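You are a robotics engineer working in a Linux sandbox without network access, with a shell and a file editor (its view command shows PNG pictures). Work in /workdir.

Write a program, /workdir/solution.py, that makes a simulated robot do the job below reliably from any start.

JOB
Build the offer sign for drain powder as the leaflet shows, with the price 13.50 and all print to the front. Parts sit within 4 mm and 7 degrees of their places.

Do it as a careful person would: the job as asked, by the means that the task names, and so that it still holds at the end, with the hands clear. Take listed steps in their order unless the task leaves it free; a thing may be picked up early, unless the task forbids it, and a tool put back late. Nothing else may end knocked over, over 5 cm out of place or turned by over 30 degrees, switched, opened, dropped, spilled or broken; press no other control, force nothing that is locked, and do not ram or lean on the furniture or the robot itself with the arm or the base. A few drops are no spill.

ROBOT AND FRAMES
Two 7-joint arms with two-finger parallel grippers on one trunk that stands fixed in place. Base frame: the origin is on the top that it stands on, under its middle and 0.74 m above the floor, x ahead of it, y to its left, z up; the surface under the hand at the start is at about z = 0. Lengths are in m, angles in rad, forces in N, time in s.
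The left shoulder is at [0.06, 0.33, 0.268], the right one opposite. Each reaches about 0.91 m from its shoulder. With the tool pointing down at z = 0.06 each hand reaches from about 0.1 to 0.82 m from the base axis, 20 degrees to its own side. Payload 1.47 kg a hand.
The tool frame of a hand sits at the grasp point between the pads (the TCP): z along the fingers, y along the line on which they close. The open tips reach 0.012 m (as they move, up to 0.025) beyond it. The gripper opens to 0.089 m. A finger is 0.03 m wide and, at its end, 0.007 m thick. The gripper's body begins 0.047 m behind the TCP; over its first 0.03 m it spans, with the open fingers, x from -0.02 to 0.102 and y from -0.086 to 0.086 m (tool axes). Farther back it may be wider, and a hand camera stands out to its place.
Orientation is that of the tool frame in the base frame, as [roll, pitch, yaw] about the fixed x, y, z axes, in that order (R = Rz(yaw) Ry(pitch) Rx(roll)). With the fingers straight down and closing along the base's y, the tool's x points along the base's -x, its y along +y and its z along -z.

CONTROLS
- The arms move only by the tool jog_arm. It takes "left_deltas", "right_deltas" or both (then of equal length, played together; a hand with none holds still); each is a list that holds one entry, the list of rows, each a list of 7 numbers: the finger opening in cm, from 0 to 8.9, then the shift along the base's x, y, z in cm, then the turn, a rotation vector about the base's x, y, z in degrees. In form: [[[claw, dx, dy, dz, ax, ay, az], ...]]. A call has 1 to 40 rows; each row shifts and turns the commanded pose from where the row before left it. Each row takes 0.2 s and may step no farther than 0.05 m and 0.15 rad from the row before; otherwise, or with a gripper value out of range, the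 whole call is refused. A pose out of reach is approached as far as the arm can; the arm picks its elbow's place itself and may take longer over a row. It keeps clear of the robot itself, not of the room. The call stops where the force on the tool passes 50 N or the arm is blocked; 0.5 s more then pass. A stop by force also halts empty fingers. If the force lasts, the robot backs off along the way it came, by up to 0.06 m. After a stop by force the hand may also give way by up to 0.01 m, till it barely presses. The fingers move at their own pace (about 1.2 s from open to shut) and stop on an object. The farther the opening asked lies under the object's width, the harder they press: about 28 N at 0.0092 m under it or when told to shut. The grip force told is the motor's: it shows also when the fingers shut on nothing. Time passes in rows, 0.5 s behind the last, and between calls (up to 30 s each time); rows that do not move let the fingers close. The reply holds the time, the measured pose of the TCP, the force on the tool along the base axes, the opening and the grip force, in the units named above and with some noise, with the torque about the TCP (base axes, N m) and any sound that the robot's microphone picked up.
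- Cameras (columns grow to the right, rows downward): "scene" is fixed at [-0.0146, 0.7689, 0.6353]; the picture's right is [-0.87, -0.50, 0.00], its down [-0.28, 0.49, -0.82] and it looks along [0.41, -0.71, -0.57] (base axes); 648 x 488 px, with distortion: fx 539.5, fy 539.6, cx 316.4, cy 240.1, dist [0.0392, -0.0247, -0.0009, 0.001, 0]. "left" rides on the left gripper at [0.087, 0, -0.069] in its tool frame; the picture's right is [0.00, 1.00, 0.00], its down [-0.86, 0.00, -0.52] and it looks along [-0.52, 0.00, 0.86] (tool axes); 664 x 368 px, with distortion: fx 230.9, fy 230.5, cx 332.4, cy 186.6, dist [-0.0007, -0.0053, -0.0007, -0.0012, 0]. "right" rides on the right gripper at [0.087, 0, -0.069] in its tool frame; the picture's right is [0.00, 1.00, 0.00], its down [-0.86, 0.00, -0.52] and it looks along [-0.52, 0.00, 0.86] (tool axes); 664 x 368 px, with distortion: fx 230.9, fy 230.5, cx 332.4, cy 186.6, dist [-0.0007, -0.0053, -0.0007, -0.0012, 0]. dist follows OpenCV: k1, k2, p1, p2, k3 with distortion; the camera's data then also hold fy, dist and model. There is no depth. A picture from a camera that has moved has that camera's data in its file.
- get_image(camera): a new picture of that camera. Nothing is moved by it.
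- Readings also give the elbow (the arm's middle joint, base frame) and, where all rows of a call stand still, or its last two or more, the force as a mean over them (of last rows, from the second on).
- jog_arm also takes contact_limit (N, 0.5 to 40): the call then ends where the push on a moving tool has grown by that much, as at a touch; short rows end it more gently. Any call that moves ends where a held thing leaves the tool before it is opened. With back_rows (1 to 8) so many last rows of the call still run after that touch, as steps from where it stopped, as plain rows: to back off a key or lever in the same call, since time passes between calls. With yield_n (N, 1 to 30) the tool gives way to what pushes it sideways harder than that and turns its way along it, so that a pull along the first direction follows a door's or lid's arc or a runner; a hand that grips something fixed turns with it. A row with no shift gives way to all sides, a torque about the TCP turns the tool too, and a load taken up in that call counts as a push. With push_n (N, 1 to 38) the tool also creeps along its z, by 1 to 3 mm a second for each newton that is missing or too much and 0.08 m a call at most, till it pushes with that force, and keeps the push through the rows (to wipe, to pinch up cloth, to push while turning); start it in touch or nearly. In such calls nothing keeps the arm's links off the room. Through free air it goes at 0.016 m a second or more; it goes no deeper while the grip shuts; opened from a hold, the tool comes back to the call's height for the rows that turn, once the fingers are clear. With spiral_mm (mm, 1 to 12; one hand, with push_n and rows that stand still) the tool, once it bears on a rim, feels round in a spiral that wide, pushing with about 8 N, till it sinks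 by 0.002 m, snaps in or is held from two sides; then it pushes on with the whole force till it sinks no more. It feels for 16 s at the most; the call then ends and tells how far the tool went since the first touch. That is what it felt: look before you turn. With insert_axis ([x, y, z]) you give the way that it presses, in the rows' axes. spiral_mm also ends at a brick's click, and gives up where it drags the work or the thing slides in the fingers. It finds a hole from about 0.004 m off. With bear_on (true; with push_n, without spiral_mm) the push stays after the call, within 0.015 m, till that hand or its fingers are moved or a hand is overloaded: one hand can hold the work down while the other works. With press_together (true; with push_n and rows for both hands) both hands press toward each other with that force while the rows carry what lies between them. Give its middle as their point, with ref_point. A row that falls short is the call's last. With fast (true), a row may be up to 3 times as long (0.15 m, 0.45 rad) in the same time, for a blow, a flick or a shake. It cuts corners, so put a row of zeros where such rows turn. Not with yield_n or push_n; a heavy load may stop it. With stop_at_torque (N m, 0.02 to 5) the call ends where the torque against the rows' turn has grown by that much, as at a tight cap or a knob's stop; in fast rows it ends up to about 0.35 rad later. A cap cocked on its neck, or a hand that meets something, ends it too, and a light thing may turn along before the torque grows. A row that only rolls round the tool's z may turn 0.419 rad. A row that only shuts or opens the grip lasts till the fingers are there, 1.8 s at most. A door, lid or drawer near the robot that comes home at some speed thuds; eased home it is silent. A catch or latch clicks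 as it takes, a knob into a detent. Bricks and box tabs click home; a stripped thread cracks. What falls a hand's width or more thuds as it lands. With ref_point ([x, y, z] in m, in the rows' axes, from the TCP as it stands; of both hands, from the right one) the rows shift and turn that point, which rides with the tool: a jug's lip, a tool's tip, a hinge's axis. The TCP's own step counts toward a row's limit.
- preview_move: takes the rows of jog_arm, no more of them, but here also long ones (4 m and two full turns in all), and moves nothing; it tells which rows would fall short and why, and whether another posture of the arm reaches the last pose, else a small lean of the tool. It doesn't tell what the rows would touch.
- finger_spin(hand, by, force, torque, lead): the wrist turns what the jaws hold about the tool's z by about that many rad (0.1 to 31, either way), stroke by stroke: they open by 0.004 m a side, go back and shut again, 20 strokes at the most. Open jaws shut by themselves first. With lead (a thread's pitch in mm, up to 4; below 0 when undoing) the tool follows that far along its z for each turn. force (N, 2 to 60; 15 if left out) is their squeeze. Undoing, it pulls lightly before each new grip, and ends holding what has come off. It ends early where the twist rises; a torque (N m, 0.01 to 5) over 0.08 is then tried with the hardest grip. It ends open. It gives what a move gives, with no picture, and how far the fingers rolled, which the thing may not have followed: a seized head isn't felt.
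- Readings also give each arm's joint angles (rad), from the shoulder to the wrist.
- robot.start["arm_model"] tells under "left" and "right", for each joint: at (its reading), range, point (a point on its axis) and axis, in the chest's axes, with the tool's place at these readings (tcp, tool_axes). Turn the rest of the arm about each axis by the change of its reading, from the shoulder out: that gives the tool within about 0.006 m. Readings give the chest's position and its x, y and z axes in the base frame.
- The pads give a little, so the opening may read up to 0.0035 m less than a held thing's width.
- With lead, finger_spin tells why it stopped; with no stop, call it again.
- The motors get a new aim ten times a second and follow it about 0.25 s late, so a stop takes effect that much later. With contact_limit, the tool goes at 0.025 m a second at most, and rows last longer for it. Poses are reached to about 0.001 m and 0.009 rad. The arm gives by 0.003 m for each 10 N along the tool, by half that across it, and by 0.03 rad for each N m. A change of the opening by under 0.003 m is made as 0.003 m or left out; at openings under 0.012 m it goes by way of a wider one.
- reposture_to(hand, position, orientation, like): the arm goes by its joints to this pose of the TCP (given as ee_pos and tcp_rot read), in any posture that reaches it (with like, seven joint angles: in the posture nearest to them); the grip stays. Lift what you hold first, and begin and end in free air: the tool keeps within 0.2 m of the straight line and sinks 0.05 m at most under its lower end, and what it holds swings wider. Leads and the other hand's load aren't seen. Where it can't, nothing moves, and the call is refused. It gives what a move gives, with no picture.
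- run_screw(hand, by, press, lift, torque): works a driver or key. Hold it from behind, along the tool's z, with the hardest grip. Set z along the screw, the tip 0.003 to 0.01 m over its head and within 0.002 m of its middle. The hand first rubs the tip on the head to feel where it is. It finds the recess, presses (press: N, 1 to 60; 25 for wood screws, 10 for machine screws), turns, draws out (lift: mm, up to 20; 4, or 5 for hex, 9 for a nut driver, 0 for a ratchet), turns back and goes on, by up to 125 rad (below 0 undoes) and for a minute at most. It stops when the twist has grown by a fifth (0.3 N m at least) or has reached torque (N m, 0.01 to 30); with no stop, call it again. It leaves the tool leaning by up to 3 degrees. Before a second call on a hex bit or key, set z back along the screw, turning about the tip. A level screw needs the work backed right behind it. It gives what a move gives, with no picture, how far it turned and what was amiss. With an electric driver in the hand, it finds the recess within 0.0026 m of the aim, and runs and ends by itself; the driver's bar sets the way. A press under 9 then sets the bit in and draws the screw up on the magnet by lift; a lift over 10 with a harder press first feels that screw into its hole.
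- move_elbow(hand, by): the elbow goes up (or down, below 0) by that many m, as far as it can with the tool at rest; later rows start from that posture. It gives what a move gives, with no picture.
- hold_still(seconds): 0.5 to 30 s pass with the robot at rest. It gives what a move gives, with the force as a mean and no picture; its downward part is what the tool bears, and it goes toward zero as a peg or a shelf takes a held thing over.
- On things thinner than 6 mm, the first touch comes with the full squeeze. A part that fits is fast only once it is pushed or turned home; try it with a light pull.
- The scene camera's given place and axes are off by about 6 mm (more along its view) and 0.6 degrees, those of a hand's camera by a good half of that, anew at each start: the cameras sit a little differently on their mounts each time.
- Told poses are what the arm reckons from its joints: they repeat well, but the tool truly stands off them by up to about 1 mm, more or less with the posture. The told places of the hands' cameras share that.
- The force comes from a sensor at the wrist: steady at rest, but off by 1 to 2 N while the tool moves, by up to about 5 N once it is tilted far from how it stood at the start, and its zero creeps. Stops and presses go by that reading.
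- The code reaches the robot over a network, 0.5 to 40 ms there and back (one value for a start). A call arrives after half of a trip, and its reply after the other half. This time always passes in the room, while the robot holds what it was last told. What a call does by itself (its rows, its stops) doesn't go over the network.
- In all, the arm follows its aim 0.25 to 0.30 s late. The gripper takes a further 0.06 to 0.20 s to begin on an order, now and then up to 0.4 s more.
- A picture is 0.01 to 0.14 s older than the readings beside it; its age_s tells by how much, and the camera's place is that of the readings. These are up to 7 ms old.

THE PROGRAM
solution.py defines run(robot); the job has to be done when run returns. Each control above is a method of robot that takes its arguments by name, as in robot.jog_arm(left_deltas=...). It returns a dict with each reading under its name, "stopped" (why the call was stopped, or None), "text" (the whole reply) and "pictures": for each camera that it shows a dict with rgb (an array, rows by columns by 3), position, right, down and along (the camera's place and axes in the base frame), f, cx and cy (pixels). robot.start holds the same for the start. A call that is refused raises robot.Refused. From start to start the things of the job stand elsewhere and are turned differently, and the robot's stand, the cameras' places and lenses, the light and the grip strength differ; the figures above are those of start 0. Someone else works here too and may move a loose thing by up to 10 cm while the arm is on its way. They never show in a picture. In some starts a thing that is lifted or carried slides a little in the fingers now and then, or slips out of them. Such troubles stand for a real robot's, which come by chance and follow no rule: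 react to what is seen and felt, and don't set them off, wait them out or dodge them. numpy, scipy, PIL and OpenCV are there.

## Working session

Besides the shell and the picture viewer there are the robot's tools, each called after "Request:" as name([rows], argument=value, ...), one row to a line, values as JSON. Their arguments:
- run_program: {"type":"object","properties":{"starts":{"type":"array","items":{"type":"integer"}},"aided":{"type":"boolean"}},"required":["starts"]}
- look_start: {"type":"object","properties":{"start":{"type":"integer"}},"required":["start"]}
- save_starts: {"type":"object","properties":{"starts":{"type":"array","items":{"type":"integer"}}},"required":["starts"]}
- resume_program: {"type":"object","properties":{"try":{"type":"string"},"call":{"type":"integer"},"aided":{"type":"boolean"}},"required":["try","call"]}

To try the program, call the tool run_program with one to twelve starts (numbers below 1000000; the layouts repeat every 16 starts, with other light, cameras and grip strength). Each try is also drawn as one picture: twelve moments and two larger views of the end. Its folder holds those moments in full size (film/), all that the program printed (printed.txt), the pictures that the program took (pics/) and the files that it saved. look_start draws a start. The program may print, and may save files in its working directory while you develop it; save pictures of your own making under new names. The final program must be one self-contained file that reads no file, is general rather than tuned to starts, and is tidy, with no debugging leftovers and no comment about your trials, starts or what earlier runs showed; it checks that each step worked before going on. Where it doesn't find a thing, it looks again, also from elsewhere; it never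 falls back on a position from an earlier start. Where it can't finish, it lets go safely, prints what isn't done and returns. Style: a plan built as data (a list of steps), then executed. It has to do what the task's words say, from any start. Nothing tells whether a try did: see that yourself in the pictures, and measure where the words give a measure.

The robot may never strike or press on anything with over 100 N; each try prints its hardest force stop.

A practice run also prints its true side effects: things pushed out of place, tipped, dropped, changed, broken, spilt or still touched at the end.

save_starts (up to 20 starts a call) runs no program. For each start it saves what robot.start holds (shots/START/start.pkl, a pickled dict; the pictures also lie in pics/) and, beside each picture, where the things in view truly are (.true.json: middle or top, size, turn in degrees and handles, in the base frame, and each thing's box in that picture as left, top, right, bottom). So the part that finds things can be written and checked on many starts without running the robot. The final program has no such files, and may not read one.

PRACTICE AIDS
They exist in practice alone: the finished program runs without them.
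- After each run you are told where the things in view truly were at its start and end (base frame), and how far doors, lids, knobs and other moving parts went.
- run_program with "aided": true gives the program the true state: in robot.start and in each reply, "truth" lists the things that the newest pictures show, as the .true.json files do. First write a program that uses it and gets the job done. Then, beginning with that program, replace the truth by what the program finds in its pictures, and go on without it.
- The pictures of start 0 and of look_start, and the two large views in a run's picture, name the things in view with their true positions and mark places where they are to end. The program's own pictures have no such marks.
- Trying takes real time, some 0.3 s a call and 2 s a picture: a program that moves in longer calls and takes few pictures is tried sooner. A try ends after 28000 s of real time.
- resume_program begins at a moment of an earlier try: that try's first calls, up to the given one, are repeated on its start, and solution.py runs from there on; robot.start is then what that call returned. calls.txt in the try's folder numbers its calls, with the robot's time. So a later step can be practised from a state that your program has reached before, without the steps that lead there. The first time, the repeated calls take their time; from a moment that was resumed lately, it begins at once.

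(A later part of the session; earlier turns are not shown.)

```bash
cd /workdir && ls -la . dev runs
```

```text
.:
total 15084
drwxr-xr-x  7 agent agent    4096 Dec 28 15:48 .
drwxr-xr-x 22 root  root     4096 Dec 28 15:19 ..
-rw-r--r--  1 agent agent 5313214 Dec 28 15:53 a.png
-rw-r--r--  1 agent agent 4039511 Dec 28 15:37 b.png
drwxr-xr-x  2 agent agent    4096 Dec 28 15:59 dev
-rw-r--r--  1 agent agent 2959320 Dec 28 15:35 m0.png
-rw-r--r--  1 agent agent 3070471 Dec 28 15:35 m1.png
drwxr-xr-x  2 agent agent    4096 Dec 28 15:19 pics
drwxr-xr-x  9 agent agent    4096 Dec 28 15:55 runs
drwxr-xr-x 18 agent agent    4096 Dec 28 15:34 shots
-rw-r--r--  1 agent agent   19038 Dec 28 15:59 solution.py
drwxr-xr-x  3 agent agent    4096 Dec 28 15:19 start0
-rw-r--r--  1 agent agent     799 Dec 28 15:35 tab.py

dev:
total 80
drwxr-xr-x 2 agent agent  4096 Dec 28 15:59 .
drwxr-xr-x 7 agent agent  4096 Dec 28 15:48 ..
-rw-r--r-- 1 agent agent   816 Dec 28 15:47 heads.txt
-rw-r--r-- 1 agent agent  1147 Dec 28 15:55 kin0.py
-rw-r--r-- 1 agent agent  2288 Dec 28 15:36 lib0.py
-rw-r--r-- 1 agent agent   184 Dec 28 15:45 m_base.npy
-rw-r--r-- 1 agent agent   184 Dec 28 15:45 m_lbase.npy
-rw-r--r-- 1 agent agent   765 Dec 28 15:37 mont.py
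-rw-r--r-- 1 agent agent  7327 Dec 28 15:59 p1_model.py
-rw-r--r-- 1 agent agent 10973 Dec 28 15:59 p2_arm.py
-rw-r--r-- 1 agent agent   528 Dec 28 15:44 t1.py
-rw-r--r-- 1 agent agent  1359 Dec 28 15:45 t2.py
-rw-r--r-- 1 agent agent  1128 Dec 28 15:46 t3.py
-rw-r--r-- 1 agent agent  2094 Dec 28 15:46 t4.py
-rw-r--r-- 1 agent agent  6382 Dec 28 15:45 vis0.py

runs:
total 36
drwxr-xr-x 9 agent agent 4096 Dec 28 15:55 .
drwxr-xr-x 7 agent agent 4096 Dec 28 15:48 ..
drwxr-xr-x 3 agent agent 4096 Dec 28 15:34 002_start1
drwxr-xr-x 4 agent agent 4096 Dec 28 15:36 003_start4
drwxr-xr-x 4 agent agent 4096 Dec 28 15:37 004_start4
drwxr-xr-x 4 agent agent 4096 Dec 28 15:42 005_start12
drwxr-xr-x 4 agent agent 4096 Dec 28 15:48 006_start1
drwxr-xr-x 4 agent agent 4096 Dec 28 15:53 007_start9
drwxr-xr-x 4 agent agent 4096 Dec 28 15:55 008_start9
```

```bash
cd /workdir && cat dev/p1_model.py && cat dev/p2_arm.py
```

```text
"""Builds the offer sign for drain powder, priced 13.50, in the order of the leaflet.

Things are found with the hand cameras by fitting box models to colours and edges. A thing's
frame has its origin under its middle, x to the right as its print is read, y to its back and
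z up. Poses are 4 x 4 matrices, lengths are in m and angles in rad unless a name says degrees.
"""
import heapq
import itertools
from typing import NamedTuple

import cv2
import numpy as np
from scipy.optimize import linear_sum_assignment
from scipy.spatial.transform import Rotation


class Trouble(Exception):
    """A step did not work out."""


# ---------------------------------------------------------------- geometry

def frame(position=(0, 0, 0), turn=(0, 0, 0)):
    pose = np.eye(4)
    pose[:3, :3] = Rotation.from_rotvec(turn).as_matrix()
    pose[:3, 3] = position
    return pose


def apply(pose, points):
    return np.asarray(points) @ pose[:3, :3].T + pose[:3, 3]


def inverse(pose):
    return np.linalg.inv(pose)


def raised(pose, height):
    return frame((0, 0, height)) @ pose


def heading(pose):
    return np.arctan2(pose[1, 0], pose[0, 0])


def turn_between(start, goal):
    """The rotation vector, in base axes, that takes one pose's axes to the other's."""
    return Rotation.from_matrix(goal[:3, :3] @ start[:3, :3].T).as_rotvec()


def twist(pose):
    """A pose as six numbers: its shift and its rotation vector."""
    return np.r_[pose[:3, 3], turn_between(np.eye(4), pose)]


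DOWN = np.diag([-1.0, 1.0, -1.0, 1.0])
HALF_TURN = frame(turn=(0, 0, np.pi))


def hand_down(x, y, z, yaw):
    """Fingers down, with the hand's camera looking along the heading yaw."""
    return frame((x, y, z), (0, 0, yaw)) @ DOWN


class Box(NamedTuple):
    x: float
    y: float
    width: float
    depth: float
    bottom: float
    top: float

    def block(self, pose):
        """The box in the room, as the pose of its middle and its half sizes."""
        middle = frame((self.x, self.y, (self.bottom + self.top) / 2))
        return pose @ middle, np.array([self.width, self.depth, self.top - self.bottom]) / 2


def beam(start, end, half_width):
    """A square block from one point to another."""
    start, end = np.asarray(start, float), np.asarray(end, float)
    along = end - start
    turn = Rotation.align_vectors([along], [[0, 0, 1]])[0].as_rotvec()
    half = np.array([half_width, half_width, np.linalg.norm(along) / 2])
    return frame((start + end) / 2, turn), half


def hull_points(blocks):
    """Corners, edge middles and face middles of blocks."""
    lattice = np.array(list(itertools.product((-1, 0, 1), repeat=3)))
    return np.vstack([apply(pose, lattice * half) for pose, half in blocks])


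def distances(points, blocks):
    """How far each point is from the nearest block."""
    nearest = np.full(len(points), 1.0)
    for pose, half in blocks:
        outside = np.abs((points - pose[:3, 3]) @ pose[:3, :3]) - half
        gap = np.linalg.norm(np.maximum(outside, 0), axis=1) + np.minimum(outside.max(axis=1), 0)
        nearest = np.minimum(nearest, gap)
    return nearest


def hidden(eye, points, blocks):
    """Which points have a block between them and the eye."""
    covered = np.zeros(len(points), bool)
    for pose, half in blocks:
        start = (points - pose[:3, 3]) @ pose[:3, :3]
        ray = (eye - pose[:3, 3]) @ pose[:3, :3] - start + 1e-12
        inner = half - 1e-4
        low, high = (-inner - start) / ray, (inner - start) / ray
        enter, leave = np.minimum(low, high).max(axis=1), np.maximum(low, high).min(axis=1)
        covered |= (enter < leave) & (leave > 0) & (enter < 1)
    return covered


# ---------------------------------------------------------------- the kit

class Body:
    """A rigid thing of boxes, with slots in their tops. It may ride on a parent."""

    def __init__(self, name, boxes, slots=(), parent=None, place=None):
        self.name, self.boxes, self.slots = name, boxes, slots
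        self.parent, self.place = parent, place
        self.edges = self._edges()

    def _edges(self):
        """Rows of: start, end and the normals of the two faces that meet there."""
        rows = []
        axes = np.eye(3)
        for box in [*self.boxes, *self.slots]:
            pose, half = box.block(np.eye(4))
            for along, (a, b) in enumerate([(1, 2), (0, 2), (0, 1)]):
                for side_a, side_b in itertools.product((-1, 1), repeat=2):
                    normals = [side_a * axes[a], side_b * axes[b]]
                    middle = pose[:3, 3] + (normals[0] + normals[1]) * half
                    if box in self.slots:
                        if along == 2 or side_b < 0:
                            continue
                        normals = [axes[2], axes[2]]
                    reach = axes[along] * half
                    rows.append([middle - reach, middle + reach, *normals])
        return np.array(rows)

    @property
    def located(self):
        return self.place is not None and (not isinstance(self.parent, Body) or self.parent.located)

    @property
    def pose(self):
        return self.place if self.parent is None else self.parent.pose @ self.place

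    @property
    def root(self):
        return self.parent.root if isinstance(self.parent, Body) else self

    def put(self, pose, parent=None):
        self.parent = parent
        self.place = pose if parent is None else inverse(parent.pose) @ pose

    def rides_on(self, other):
        return self is other or (isinstance(self.parent, Body) and self.parent.rides_on(other))

    def blocks(self, pose=None):
        pose = self.pose if pose is None else pose
        return [box.block(pose) for box in self.boxes]


def slab(width, depth, height):
    return [Box(0, 0, width, depth, 0, height)]


TILE_SLOTS = (-0.0627, -0.024, 0.024, 0.0627)
TILE_ROW, CARD_ROW = -0.0093, 0.0098
RACK = [(x * 0.054, -0.035) for x in (-1.5, -0.5, 0.5, 1.5)] + [(x * 0.054, 0.035) for x in (-1, 0, 1)]


def make_kit():
    """All bodies by name, with the parts in their holders and nothing located yet."""
    base = Body("base",
                [Box(0, 0, 0.1587, 0.1088, 0.005, 0.0125), Box(0, 0.012, 0.032, 0.024, 0.0145, 0.042),
                 Box(0, -0.04, 0.11, 0.012, 0.0145, 0.0245)],
                [Box(0, 0.012, 0.0206, 0.0127, 0.014, 0.042), Box(0, -0.04, 0.1005, 0.0036, 0.014, 0.0245)])
    head = Body("head", slab(0.172, 0.034, 0.04),
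                [Box(0, CARD_ROW, 0.1604, 0.0036, 0.024, 0.04)]
                + [Box(x, TILE_ROW, 0.0345, 0.0055, 0.026, 0.04) for x in TILE_SLOTS])
    cards = Body("card holder", slab(0.245, 0.1, 0.022))
    figures = Body("figure holder", slab(0.215, 0.1, 0.018))
    stand = Body("post holder", slab(0.06, 0.06, 0.03))
    parts = [Body("post", slab(0.02, 0.012, 0.12), (), stand, frame((0, 0, 0.006))),
             Body("offer card", slab(0.16, 0.003, 0.125), (), cards, frame((0.03, 0.035, 0.004)))]
    parts += [Body(f"product card {k}", slab(0.1, 0.003, 0.052), (), cards, frame((x, -0.035, 0.01)))
              for k, x in enumerate((-0.06, 0.06))]
    parts += [Body(f"tile {k}", slab(0.034, 0.005, 0.066), (), figures, frame((x, y, 0.005)))
              for k, (x, y) in enumerate(RACK)]
    return {body.name: body for body in [base, head, cards, figures, stand, *parts]}


# ---------------------------------------------------------------- the arms

OPEN = 0.089
TRANSIT = 0.33
TRUNK = [Box(-0.018, 0, 0.186, 0.06, 0.075, 0.115).block(np.eye(4)),
         Box(0, 0, 0.086, 0.086, 0, 0.075).block(np.eye(4)),
         beam((0.005, 0, 0.11), (-0.14, 0, 0.63), 0.018)]
SWIVELS = np.array([0, 0.4, -0.4, 0.8, -0.8, 1.2, -1.2, 1.6, -1.6, 2.0, -2.0])


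def finger_reach(opening):
    """How far the tips lie beyond the TCP."""
    return 0.025 - 0.013 * (opening / OPEN) ** 2.5


def finger_boxes(opening):
    tip, side = finger_reach(opening), opening / 2
    return [Box(0, sign * (side + offset), width, depth, bottom, top)
            for sign in (-1, 1)
            for offset, width, depth, bottom, top in [(0.0055, 0.032, 0.011, tip - 0.06, tip),
                                                      (0.0175, 0.032, 0.025, -0.08, tip - 0.041),
                                                      (0.025, 0.032, 0.034, -0.08, tip - 0.062)]]


HAND_BOXES = [Box(-0.01, 0, 0.1, 0.11, -0.16, -0.075), Box(0.072, 0, 0.064, 0.04, -0.11, -0.047)]


class Arm:
    """One arm: its readings, its kinematics and its moves."""

    def __init__(self, rig, side):
        self.rig, self.side = rig, side
        model = rig.state["arm_model"][side]
        chest = np.array(rig.state["chest position"])
        self.rest, self.limits = np.array(model["at"]), np.array(model["range"])
        self.points, self.axes = np.array(model["point"]) + chest, np.array(model["axis"])
        self.axes /= np.linalg.norm(self.axes, axis=1, keepdims=True)
        tool_turn = Rotation.from_matrix(np.transpose(model["tool_axes"])).as_rotvec()
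        self.tool = frame(np.array(model["tcp"]) + chest, tool_turn)
        self.sign = np.sign(self.points[0, 1])
        self.aim = self.pose
        self.claw = OPEN
        self.mount = np.eye(4)

    def reading(self, name):
        return np.array(self.rig.state[f"{self.side}_{name}"])

    @property
    def pose(self):
        return frame(self.reading("ee_pos"), Rotation.from_euler("xyz", self.reading("tcp_rot")).as_rotvec())

    @property
    def joints(self):
        return self.reading("joint angles")

    @property
    def width(self):
        return float(self.reading("gripper_width"))

    def chain(self, postures):
        """Tool poses, joint points and joint axes for rows of joint angles."""
        count = len(postures)
        turns = Rotation.from_rotvec((self.axes * (postures - self.rest)[..., None]).reshape(-1, 3))
        turns = turns.as_matrix().reshape(count, 7, 3, 3)
        carry = np.tile(np.eye(4), (count, 1, 1))
        points, axes = np.zeros((2, count, 7, 3))
        for joint in range(7):
            points[:, joint] = carry[:, :3, :3] @ self.points[joint] + carry[:, :3, 3]
            axes[:, joint] = carry[:, :3, :3] @ self.axes[joint]
            carry[:, :3, :3] = carry[:, :3, :3] @ turns[:, joint]
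            carry[:, :3, 3] = points[:, joint] - carry[:, :3, :3] @ self.points[joint]
        return carry @ self.tool, points, axes

    def solve(self, goal, seeds):
        """Postures for a pose, each keeping its seed's third joint, and which of them reach it."""
        postures = np.array(seeds, float)
        for _ in range(40):
            tools, points, axes = self.chain(postures)
            turn = Rotation.from_matrix(goal[:3, :3] @ tools[:, :3, :3].transpose(0, 2, 1)).as_rotvec()
            error = np.hstack([goal[:3, 3] - tools[:, :3, 3], 0.3 * turn])
            slope = np.concatenate([np.cross(axes, tools[:, None, :3, 3] - points), 0.3 * axes], axis=2)
            slope[:, 2] = 0
            damped = slope.transpose(0, 2, 1) @ slope + 2e-4 * np.eye(6)
            step = (slope @ np.linalg.solve(damped, error[..., None]))[..., 0]
            postures += step / np.maximum(1, np.abs(step).max(axis=1, keepdims=True) / 0.5)
            postures[:, :6] = np.clip(postures[:, :6], *self.limits[:6].T)
        postures[:, 6] = (postures[:, 6] + np.pi) % (2 * np.pi) - np.pi
        return postures, np.linalg.norm(error, axis=1) < 0.001

    def column(self):
        shoulder = self.points[0]
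        return beam(shoulder * [1, 1, 0], shoulder + [0, 0, 0.06], 0.052)

    def link_blocks(self, posture=None):
        """Upper arm, forearm and wrist."""
        points = self.chain(np.array([self.joints if posture is None else posture]))[1][0]
        return [beam(points[a], points[b], 0.045) for a, b in [(1, 3), (3, 4), (4, 6)]]

    def strain(self, posture, goal, opening, obstacles):
        """How awkward a posture is: swivelled, near joint limits or near things."""
        margin = np.minimum(posture - self.limits[:, 0], self.limits[:, 1] - posture)
        upper, fore, wrist = self.link_blocks(posture)
        hand = hull_points([box.block(goal) for box in HAND_BOXES + finger_boxes(opening)])
        own = min(distances(hand, [self.column(), upper, *TRUNK]).min(),
                  distances(hull_points([wrist]), [self.column(), *TRUNK]).min(),
                  distances(hull_points(TRUNK), [upper, fore]).min())
        room = distances(hull_points(obstacles), [upper, fore, wrist]).min() if obstacles else 1.0
        if margin.min() < 0.03 or own < -0.02 or room < 0.02:
            return np.inf
        return (0.5 * abs(posture[2]) + 8 * np.maximum(0.2 - margin, 0).sum()
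                + 40 * max(0.025 - own, 0) + 20 * max(0.08 - room, 0))

    def posture_for(self, goal, opening=OPEN, obstacles=(), lifts=()):
        """The least strained postures for a pose and for lifts above it, with the strain."""
        toward = goal[:2, 3] - self.points[0, :2]
        first = np.arctan2(toward[1], toward[0]) * np.sign(self.axes[0, 2])
        seeds = np.tile([first, -0.3, 0, 2.2, 0, 1.2, 0], (len(SWIVELS), 1))
        seeds[:, 2] = SWIVELS
        seeds[:, 0] -= 0.8 * SWIVELS
        strains, path = np.zeros(len(seeds)), []
        for lift in (0, *lifts):
            pose = raised(goal, lift)
            postures, reached = self.solve(pose, seeds)
            if path:
                reached &= np.abs(postures - seeds).max(axis=1) < 2.0
            strains[~reached] = np.inf
            for k in np.flatnonzero(np.isfinite(strains)):
                strains[k] = max(strains[k], self.strain(postures[k], pose, opening, obstacles))
            path.append(postures)
            seeds = postures
        best = strains.argmin()
        return strains[best], [postures[best] for postures in path]

    def rows_to(self, goal, step=0.03, turn_step=0.12):
        shift, turn = goal[:3, 3] - self.aim[:3, 3], turn_between(self.aim, goal)
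        if np.linalg.norm(turn) < 0.001:
            turn = np.zeros(3)
        count = int(max(np.linalg.norm(shift) / step, np.linalg.norm(turn) / turn_step)) + 1
        return [[self.claw * 100, *(shift * 100 / count), *(np.degrees(turn) / count)]] * count

    def jog(self, rows, **options):
        """Runs rows and keeps track of the commanded pose. Returns why it stopped, if it did."""
        stopped = None
        for first in range(0, len(rows), 40):
            batch = [[float(value) for value in row] for row in rows[first:first + 40]]
            stopped = self.rig.call("jog_arm", **{f"{self.side}_deltas": [batch]}, **options)["stopped"]
            for row in np.array(batch):
                self.aim[:3, :3] = frame(turn=np.radians(row[4:]))[:3, :3] @ self.aim[:3, :3]
                self.aim[:3, 3] += row[1:4] / 100
            if stopped:
                break
        if stopped or not self.is_at(self.aim, 0.002, 0.015):
            self.aim = self.pose
        return stopped

    def is_at(self, goal, distance, angle):
        return (np.linalg.norm(goal[:3, 3] - self.pose[:3, 3]) < distance
                and np.linalg.norm(turn_between(self.pose, goal)) < angle)

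    def can_move(self, goal):
        reply = self.rig.robot.preview_move(**{f"{self.side}_deltas": [self.rows_to(goal)[:40]]})
        return "short" not in reply["text"]

    def move(self, goal, **options):
        """A straight move that has to arrive."""
        for _ in range(2):
            stopped = self.jog(self.rows_to(goal) + [[self.claw * 100] + [0] * 6], **options)
            if stopped:
                raise Trouble(f"the {self.side} hand was stopped: {stopped}")
            if self.is_at(goal, 0.002, 0.015):
                return
        raise Trouble(f"the {self.side} hand fell short")

    def set_claw(self, opening):
        self.claw = opening
        self.jog([[opening * 100] + [0] * 6])

    def swing(self, goal, posture):
        """A move by the joints through free air."""
        try:
            reply = self.rig.call("reposture_to", hand=self.side, position=goal[:3, 3].tolist(),
                                  orientation=Rotation.from_matrix(goal[:3, :3]).as_euler("xyz").tolist(),
                                  like=posture.tolist())
        except self.rig.robot.Refused as refusal:
            raise Trouble(f"the {self.side} arm finds no way: {refusal}") from None
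        arrived = not reply["stopped"] and self.is_at(goal, 0.003, 0.02)
        self.aim = goal.copy() if arrived else self.pose
        if not arrived:
            raise Trouble(f"the {self.side} arm did not arrive: {reply['stopped']}")
        self.jog([[self.claw * 100] + [0] * 6])

    def rise(self, height=TRANSIT):
        """Goes straight up; where the arm can't, it does the rest by its joints."""
        goal = raised(self.aim, height - self.aim[2, 3])
        if height - self.aim[2, 3] > 0.003:
            stopped = self.jog(self.rows_to(goal))
            if stopped:
                raise Trouble(f"the {self.side} hand was stopped: {stopped}")
            if self.pose[2, 3] < height - 0.03:
                self.swing(goal, self.joints)

    def travel(self, goal, height=TRANSIT):
        """Goes up, across and down to a pose in free air."""
        lift = max(height - goal[2, 3], 0)
        strain, (there, above) = self.posture_for(goal, self.claw, lifts=[lift])
        if not np.isfinite(strain):
            raise Trouble(f"the {self.side} arm does not reach there")
        self.rise(height)
        self.swing(raised(goal, lift), above)
        if lift:
            self.swing(goal, there)

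    def park(self):
        goal = hand_down(0.27, self.sign * 0.57, 0.37, -np.pi / 2)
        if not self.is_at(goal, 0.01, 0.1):
            self.travel(goal)


class Rig:
    """The robot with its newest readings."""

    def __init__(self, robot):
        self.robot, self.state = robot, dict(robot.start)
        self.arms = {side: Arm(self, side) for side in ("right", "left")}

    def call(self, control, **arguments):
        reply = getattr(self.robot, control)(**arguments)
        self.state.update(reply)
        return reply

    def take_turn(self, arm):
        """Gets the other arm out of this one's way."""
        for other in self.arms.values():
            if other is not arm:
                other.park()
```

```bash
cd /workdir && tail -60 solution.py && cat dev/vis0.py && cat dev/heads.txt
```

```text
        self.jog([[self.claw * 100] + [0] * 6])

    def rise(self, height=TRANSIT):
        """Goes straight up; where the arm can't, it does the rest by its joints."""
        goal = raised(self.aim, height - self.aim[2, 3])
        if height - self.aim[2, 3] > 0.003:
            stopped = self.jog(self.rows_to(goal))
            if stopped:
                raise Trouble(f"the {self.side} hand was stopped: {stopped}")
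            if self.pose[2, 3] < height - 0.03:
                self.swing(goal, self.joints)

    def travel(self, goal, height=TRANSIT):
        """Goes up, across and down to a pose in free air."""
        lift = max(height - goal[2, 3], 0)
        strain, (there, above) = self.posture_for(goal, self.claw, lifts=[lift])
        if not np.isfinite(strain):
            raise Trouble(f"the {self.side} arm does not reach there")
        self.rise(height)
        self.swing(raised(goal, lift), above)
        if lift:
            self.swing(goal, there)

    def park(self):
        goal = hand_down(0.27, self.sign * 0.57, 0.37, -np.pi / 2)
        if not self.is_at(goal, 0.01, 0.1):
            self.travel(goal)


class Rig:
    """The robot with its newest readings."""

    def __init__(self, robot):
        self.robot, self.state = robot, dict(robot.start)
        self.arms = {side: Arm(self, side) for side in ("right", "left")}

    def call(self, control, **arguments):
        reply = getattr(self.robot, control)(**arguments)
        self.state.update(reply)
        return reply

    def take_turn(self, arm):
        """Gets the other arm out of this one's way."""
        for other in self.arms.values():
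            if other is not arm:
                other.park()


import pickle
def run(robot):
    rig=Rig(robot); n=0
    tr={t['name']:t for t in robot.start['truth']}; bx,by,_=tr['sign base']['centre']
    for a in rig.arms.values(): a.rise()
    for a in rig.arms.values():
        rig.take_turn(a); s=a.sign
        for k,(x,y,z,yaw) in enumerate([(.32,.27*s,.4,-180),(.25,.1*s,.4,0),(bx,by,.24,-270),(bx+.01,by,.19,-180),(bx,by,.17,-90)]):
            try: a.travel(hand_down(x,y,z,np.radians(yaw)),height=.24 if k>2 else TRANSIT)
            except Trouble as e: print('TROUBLE',a.side,k,e); continue
            o=rig.call('get_image',camera=a.side)
            pickle.dump({'pic':o['pictures'][a.side],'state':{k:v for k,v in rig.state.items() if k!='pictures'}},open(f'{a.side}{k}.pkl','wb'))
import numpy as np, cv2, pickle
from scipy.spatial.transform import Rotation as Rot
from scipy.optimize import least_squares
from scipy.ndimage import map_coordinates
def rv(v): return Rot.from_rotvec(v).as_matrix()
def Rz(a): return rv([0,0,a])
class Shot:
    def __init__(s,f):
        d=pickle.load(open(f,'rb')); p=d['pic']; s.pic=p; s.name=f
        s.rgb=p['rgb']; s.img=cv2.GaussianBlur(p['rgb'].astype(np.float32),(0,0),0.6)
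        s.R=Rot.from_matrix(np.array([p['right'],p['down'],p['along']]).T).as_matrix(); s.p=np.array(p['position'])
    def pose(s,m): return s.p+s.R@m[:3], s.R@rv(m[3:6])
    def proj(s,P,m=np.zeros(6)):
        p,R=s.pose(m); c=(P-p)@R; x=c[...,0]/c[...,2]; y=c[...,1]/c[...,2]
        k1,k2,p1,p2,k3=s.pic['dist']; r=x*x+y*y; g=1+k1*r+k2*r*r
        fs=1+(m[6] if len(m)>6 else 0)
        return np.stack([fs*s.pic['f']*(x*g+2*p1*x*y+p2*(r+2*x*x))+s.pic['cx'], fs*s.pic['fy']*(y*g+p1*(r+2*y*y)+2*p2*x*y)+s.pic['cy']],-1)
def rect(s,o,u,v,ur,vr,res,m=np.zeros(6)):
    a,b=np.meshgrid(np.arange(*ur,res),np.arange(vr[1],vr[0],-res))
    P=np.array(o)+a[...,None]*np.array(u)+b[...,None]*np.array(v)
    uv=s.proj(P,m).astype(np.float32)
    im=cv2.remap(s.rgb,uv[...,0],uv[...,1],cv2.INTER_CUBIC)
    return (255*(im/255.)**0.7).astype(np.uint8)[:,:,::-1].copy()
# ---- parametric edge fit
def box_edges(cx,cy,sx,sy,z0,z1,trim=0.002):
    """edges: (a,b,n1,n2)"""
    E=[];X=np.eye(3)
    for sg in(-1,1):
        for z,nz in((z1,1),(z0,-1)):
            E.append(([cx-sx/2,cy+sg*sy/2,z],[cx+sx/2,cy+sg*sy/2,z],sg*X[1],nz*X[2]))
            E.append(([cx+sg*sx/2,cy-sy/2,z],[cx+sg*sx/2,cy+sy/2,z],sg*X[0],nz*X[2]))
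        for s2 in(-1,1):
            E.append(([cx+sg*sx/2,cy+s2*sy/2,z0],[cx+sg*sx/2,cy+s2*sy/2,z1],sg*X[0],s2*X[1]))
    return E
def slot_edges(cx,cy,sx,sy,z):
    up=np.array([0,0,1.]);E=[]
    for sg in(-1,1):
        E.append(([cx-sx/2,cy+sg*sy/2,z],[cx+sx/2,cy+sg*sy/2,z],up,up))
        E.append(([cx+sg*sx/2,cy-sy/2,z],[cx+sg*sx/2,cy+sy/2,z],up,up))
    return E
def hidden(P,c,boxes):
    h=np.zeros(len(P),bool); d=c-P
    for cx,cy,sx,sy,z0,z1 in boxes:
        lo=np.array([cx-sx/2,cy-sy/2,z0])+2e-4;hi=np.array([cx+sx/2,cy+sy/2,z1])-2e-4
        with np.errstate(all='ignore'):
            t0=(lo-P)/d;t1=(hi-P)/d
        a=np.minimum(t0,t1).max(1);b=np.maximum(t0,t1).min(1)
        h|=(a<b)&(b>0)&(a<1)
    return h
FM=np.zeros((368,664),np.uint8)
for sg in(-1,1):
    cv2.fillPoly(FM,[np.array([[332+sg*a,b] for a,b in[(78,275),(93,228),(120,228),(170,310),(260,350),(260,368),(90,368)]])],1)
FM[345:]=1
def build(model,par):
    boxes,slots=model(par); E=[]
    for b in boxes:E+=box_edges(*b)
    for s in slots:E+=slot_edges(*s)
    return [np.array([e[i] for e in E],float) for i in range(4)],boxes
def measure(s,m,model,par,rng):
    (A,B,N1,N2),boxes=build(model,par); R=Rz(par['yaw']); o=np.array([par['x'],par['y'],par['z']])
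    c=(s.pose(m)[0]-o)@R
    ua,ub=s.proj(A@R.T+o,m),s.proj(B@R.T+o,m); L=np.linalg.norm(ub-ua,axis=1)
    ei=[];t=[]
    for i in range(len(A)):
        v=c-(A[i]+B[i])/2;v/=np.linalg.norm(v); f1,f2=v@N1[i],v@N2[i]
        if min(f1,f2)>0 and N1[i]@N2[i]<.5 and (rng>1.6 or min(f1,f2)<.25): continue
        if max(f1,f2)<0.05 or L[i]<5 or L[i]>900: continue
        n=max(1,int((L[i]-5)/3)); ei+=[i]*n; t+=list(((np.arange(n)+.5)/n*(L[i]-5)+2.5)/L[i])
    ei=np.array(ei);t=np.array(t); P=A[ei]+(B-A)[ei]*t[:,None]
    u=s.proj(P@R.T+o,m); tg=((ub-ua)/L[:,None])[ei]; nm=tg[:,::-1]*[1,-1]
    ok=~hidden(P,c,boxes)&(u[:,0]>5)&(u[:,0]<658)&(u[:,1]>5)&(u[:,1]<362)
    ok[ok]=FM[u[ok,1].astype(int),u[ok,0].astype(int)]==0
    ei,t,u,tg,nm=ei[ok],t[ok],u[ok],tg[ok],nm[ok]
    k=np.arange(-rng-.75,rng+.8,.25)
    q=u[:,None,None]+k[None,:,None,None]*nm[:,None,None]+np.array([-1,0,1.])[None,None,:,None]*tg[:,None,None]
    pr=np.stack([map_coordinates(s.img[...,ch],[q[...,1],q[...,0]],order=1,mode='nearest') for ch in range(3)],-1).mean(2)
    g=np.linalg.norm(pr[:,4:]-pr[:,:-4],axis=-1); kk=k[2:-2]
    pk=(g[:,1:-1]>=g[:,2:])&(g[:,1:-1]>g[:,:-2])
    sc=np.where(pk,g[:,1:-1]*np.exp(-.5*(kk[1:-1]/(rng*.7))**2),0); j=sc.argmax(1)+1; r=np.arange(len(j))
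    a,b,c2=g[r,j-1],g[r,j],g[r,j+1]; off=kk[j]+.25*.5*(a-c2)/np.minimum(a-2*b+c2,-1e-6)
    ok=(sc.max(1)>3)
    return ei[ok],t[ok],(u+off[:,None]*nm)[ok],nm[ok],np.minimum(b[ok]/15,1)
def fit(shots,model,par,free,m0,sig_m=1.,sv=(0.0005,0.001),ranges=(6,4,3,2,1.5,1.5),fixf=True):
    par=dict(par); n=len(shots); m=np.array(m0,float); dv=np.zeros((n,6)); p0=dict(par)
    for rng in ranges:
        mm=lambda m,dv,i: m+np.r_[dv[i],0]
        obs=[measure(s,mm(m,dv,i),model,par,rng) for i,s in enumerate(shots)]
        def un(x):
            p=dict(par);p.update(zip(free,x[:len(free)])); return p,x[len(free):len(free)+7],x[len(free)+7:].reshape(n,6)
        def res(x):
            p,m,dv=un(x); (A,B,_,_),_=build(model,p); R=Rz(p['yaw']); o=np.array([p['x'],p['y'],p['z']]); out=[]
            for i,(s,(ei,t,u,nm,w)) in enumerate(zip(shots,obs)):
                e=((s.proj((A[ei]+(B-A)[ei]*t[:,None])@R.T+o,mm(m,dv,i))-u)*nm).sum(1)
                c=max(.35,rng/4); out.append(w*np.sign(e)*c*np.sqrt(np.log1p((e/c)**2))/0.8)
            out.append((m-m0)/(sig_m*np.array([.004]*3+[.007]*3+[1e-5 if fixf else .01]))); out.append((dv/np.repeat(sv,3)).ravel())
            out.append(np.array([(p[k]-p0[k])/(0.05 if k=='yaw' else 0.005) for k in free]))
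            return np.concatenate(out)
        r=least_squares(res,np.r_[[par[k] for k in free],m,dv.ravel()],x_scale=1e-3,max_nfev=12)
        par,m,dv=un(r.x)
    return par,m,dv,obs
def draw(s,m,model,par,obs,sc=3,half=(110,90)):
    (A,B,_,_),_=build(model,par); R=Rz(par['yaw']); o=np.array([par['x'],par['y'],par['z']])
    ei,t,u,nm,w=obs; q=s.proj((A[ei]+(B-A)[ei]*t[:,None])@R.T+o,m)
    im=cv2.resize((255*(s.rgb[:,:,::-1]/255.)**.7).astype(np.uint8),None,fx=sc,fy=sc,interpolation=cv2.INTER_CUBIC)
    e=np.abs(((q-u)*nm).sum(1))
    for a,ee in zip(q,e): cv2.circle(im,tuple(np.round((a+.5)*sc-.5).astype(int)),1,(0,255,0) if ee<.4 else (255,0,255),-1)
    c=np.clip(((q.min(0)+q.max(0))/2).astype(int),half,np.array([664,368])-half)
    return im[(c[1]-half[1])*sc:(c[1]+half[1])*sc,(c[0]-half[0])*sc:(c[0]+half[0])*sc][::-1,::-1],np.median(e)
def show(par): print({k:round(float(np.degrees(v) if k=='yaw' else v*1000),2) for k,v in par.items()})
[(0, [0.133, -0.136, -63.0], [0.37, 0.211, -57.0]), (1, None, [0.176, 0.213, -99.0]), (2, [0.092, -0.155, 2.0], [0.094, -0.077, -120.0]), (3, [0.083, -0.14, 59.0], [0.19, 0.001, -103.0]), (4, [0.135, -0.16, 100.0], [0.198, 0.133, -128.0]), (5, [0.216, -0.392, -142.0], [0.205, -0.056, -94.0]), (6, [0.121, -0.222, 176.0], [0.192, 0.199, -99.0]), (7, [0.035, -0.148, 52.0], [0.224, 0.104, -102.0]), (8, [0.083, -0.141, 11.0], [0.188, 0.201, -97.0]), (9, [0.149, -0.103, 93.0], [0.155, 0.059, -72.0]), (10, [0.181, -0.197, 105.0], [0.237, 0.15, -62.0]), (11, [0.208, -0.347, 71.0], [0.119, -0.008, -74.0]), (12, [0.175, -0.185, 166.0], [0.18, 0.173, -99.0]), (13, [0.109, -0.514, -10.0], [0.209, -0.063, -88.0]), (14, [0.494, -0.15, 91.0], [0.165, 0.188, -90.0]), (15, [0.177, -0.307, -66.0], [0.298, 0.084, -111.0])]
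```

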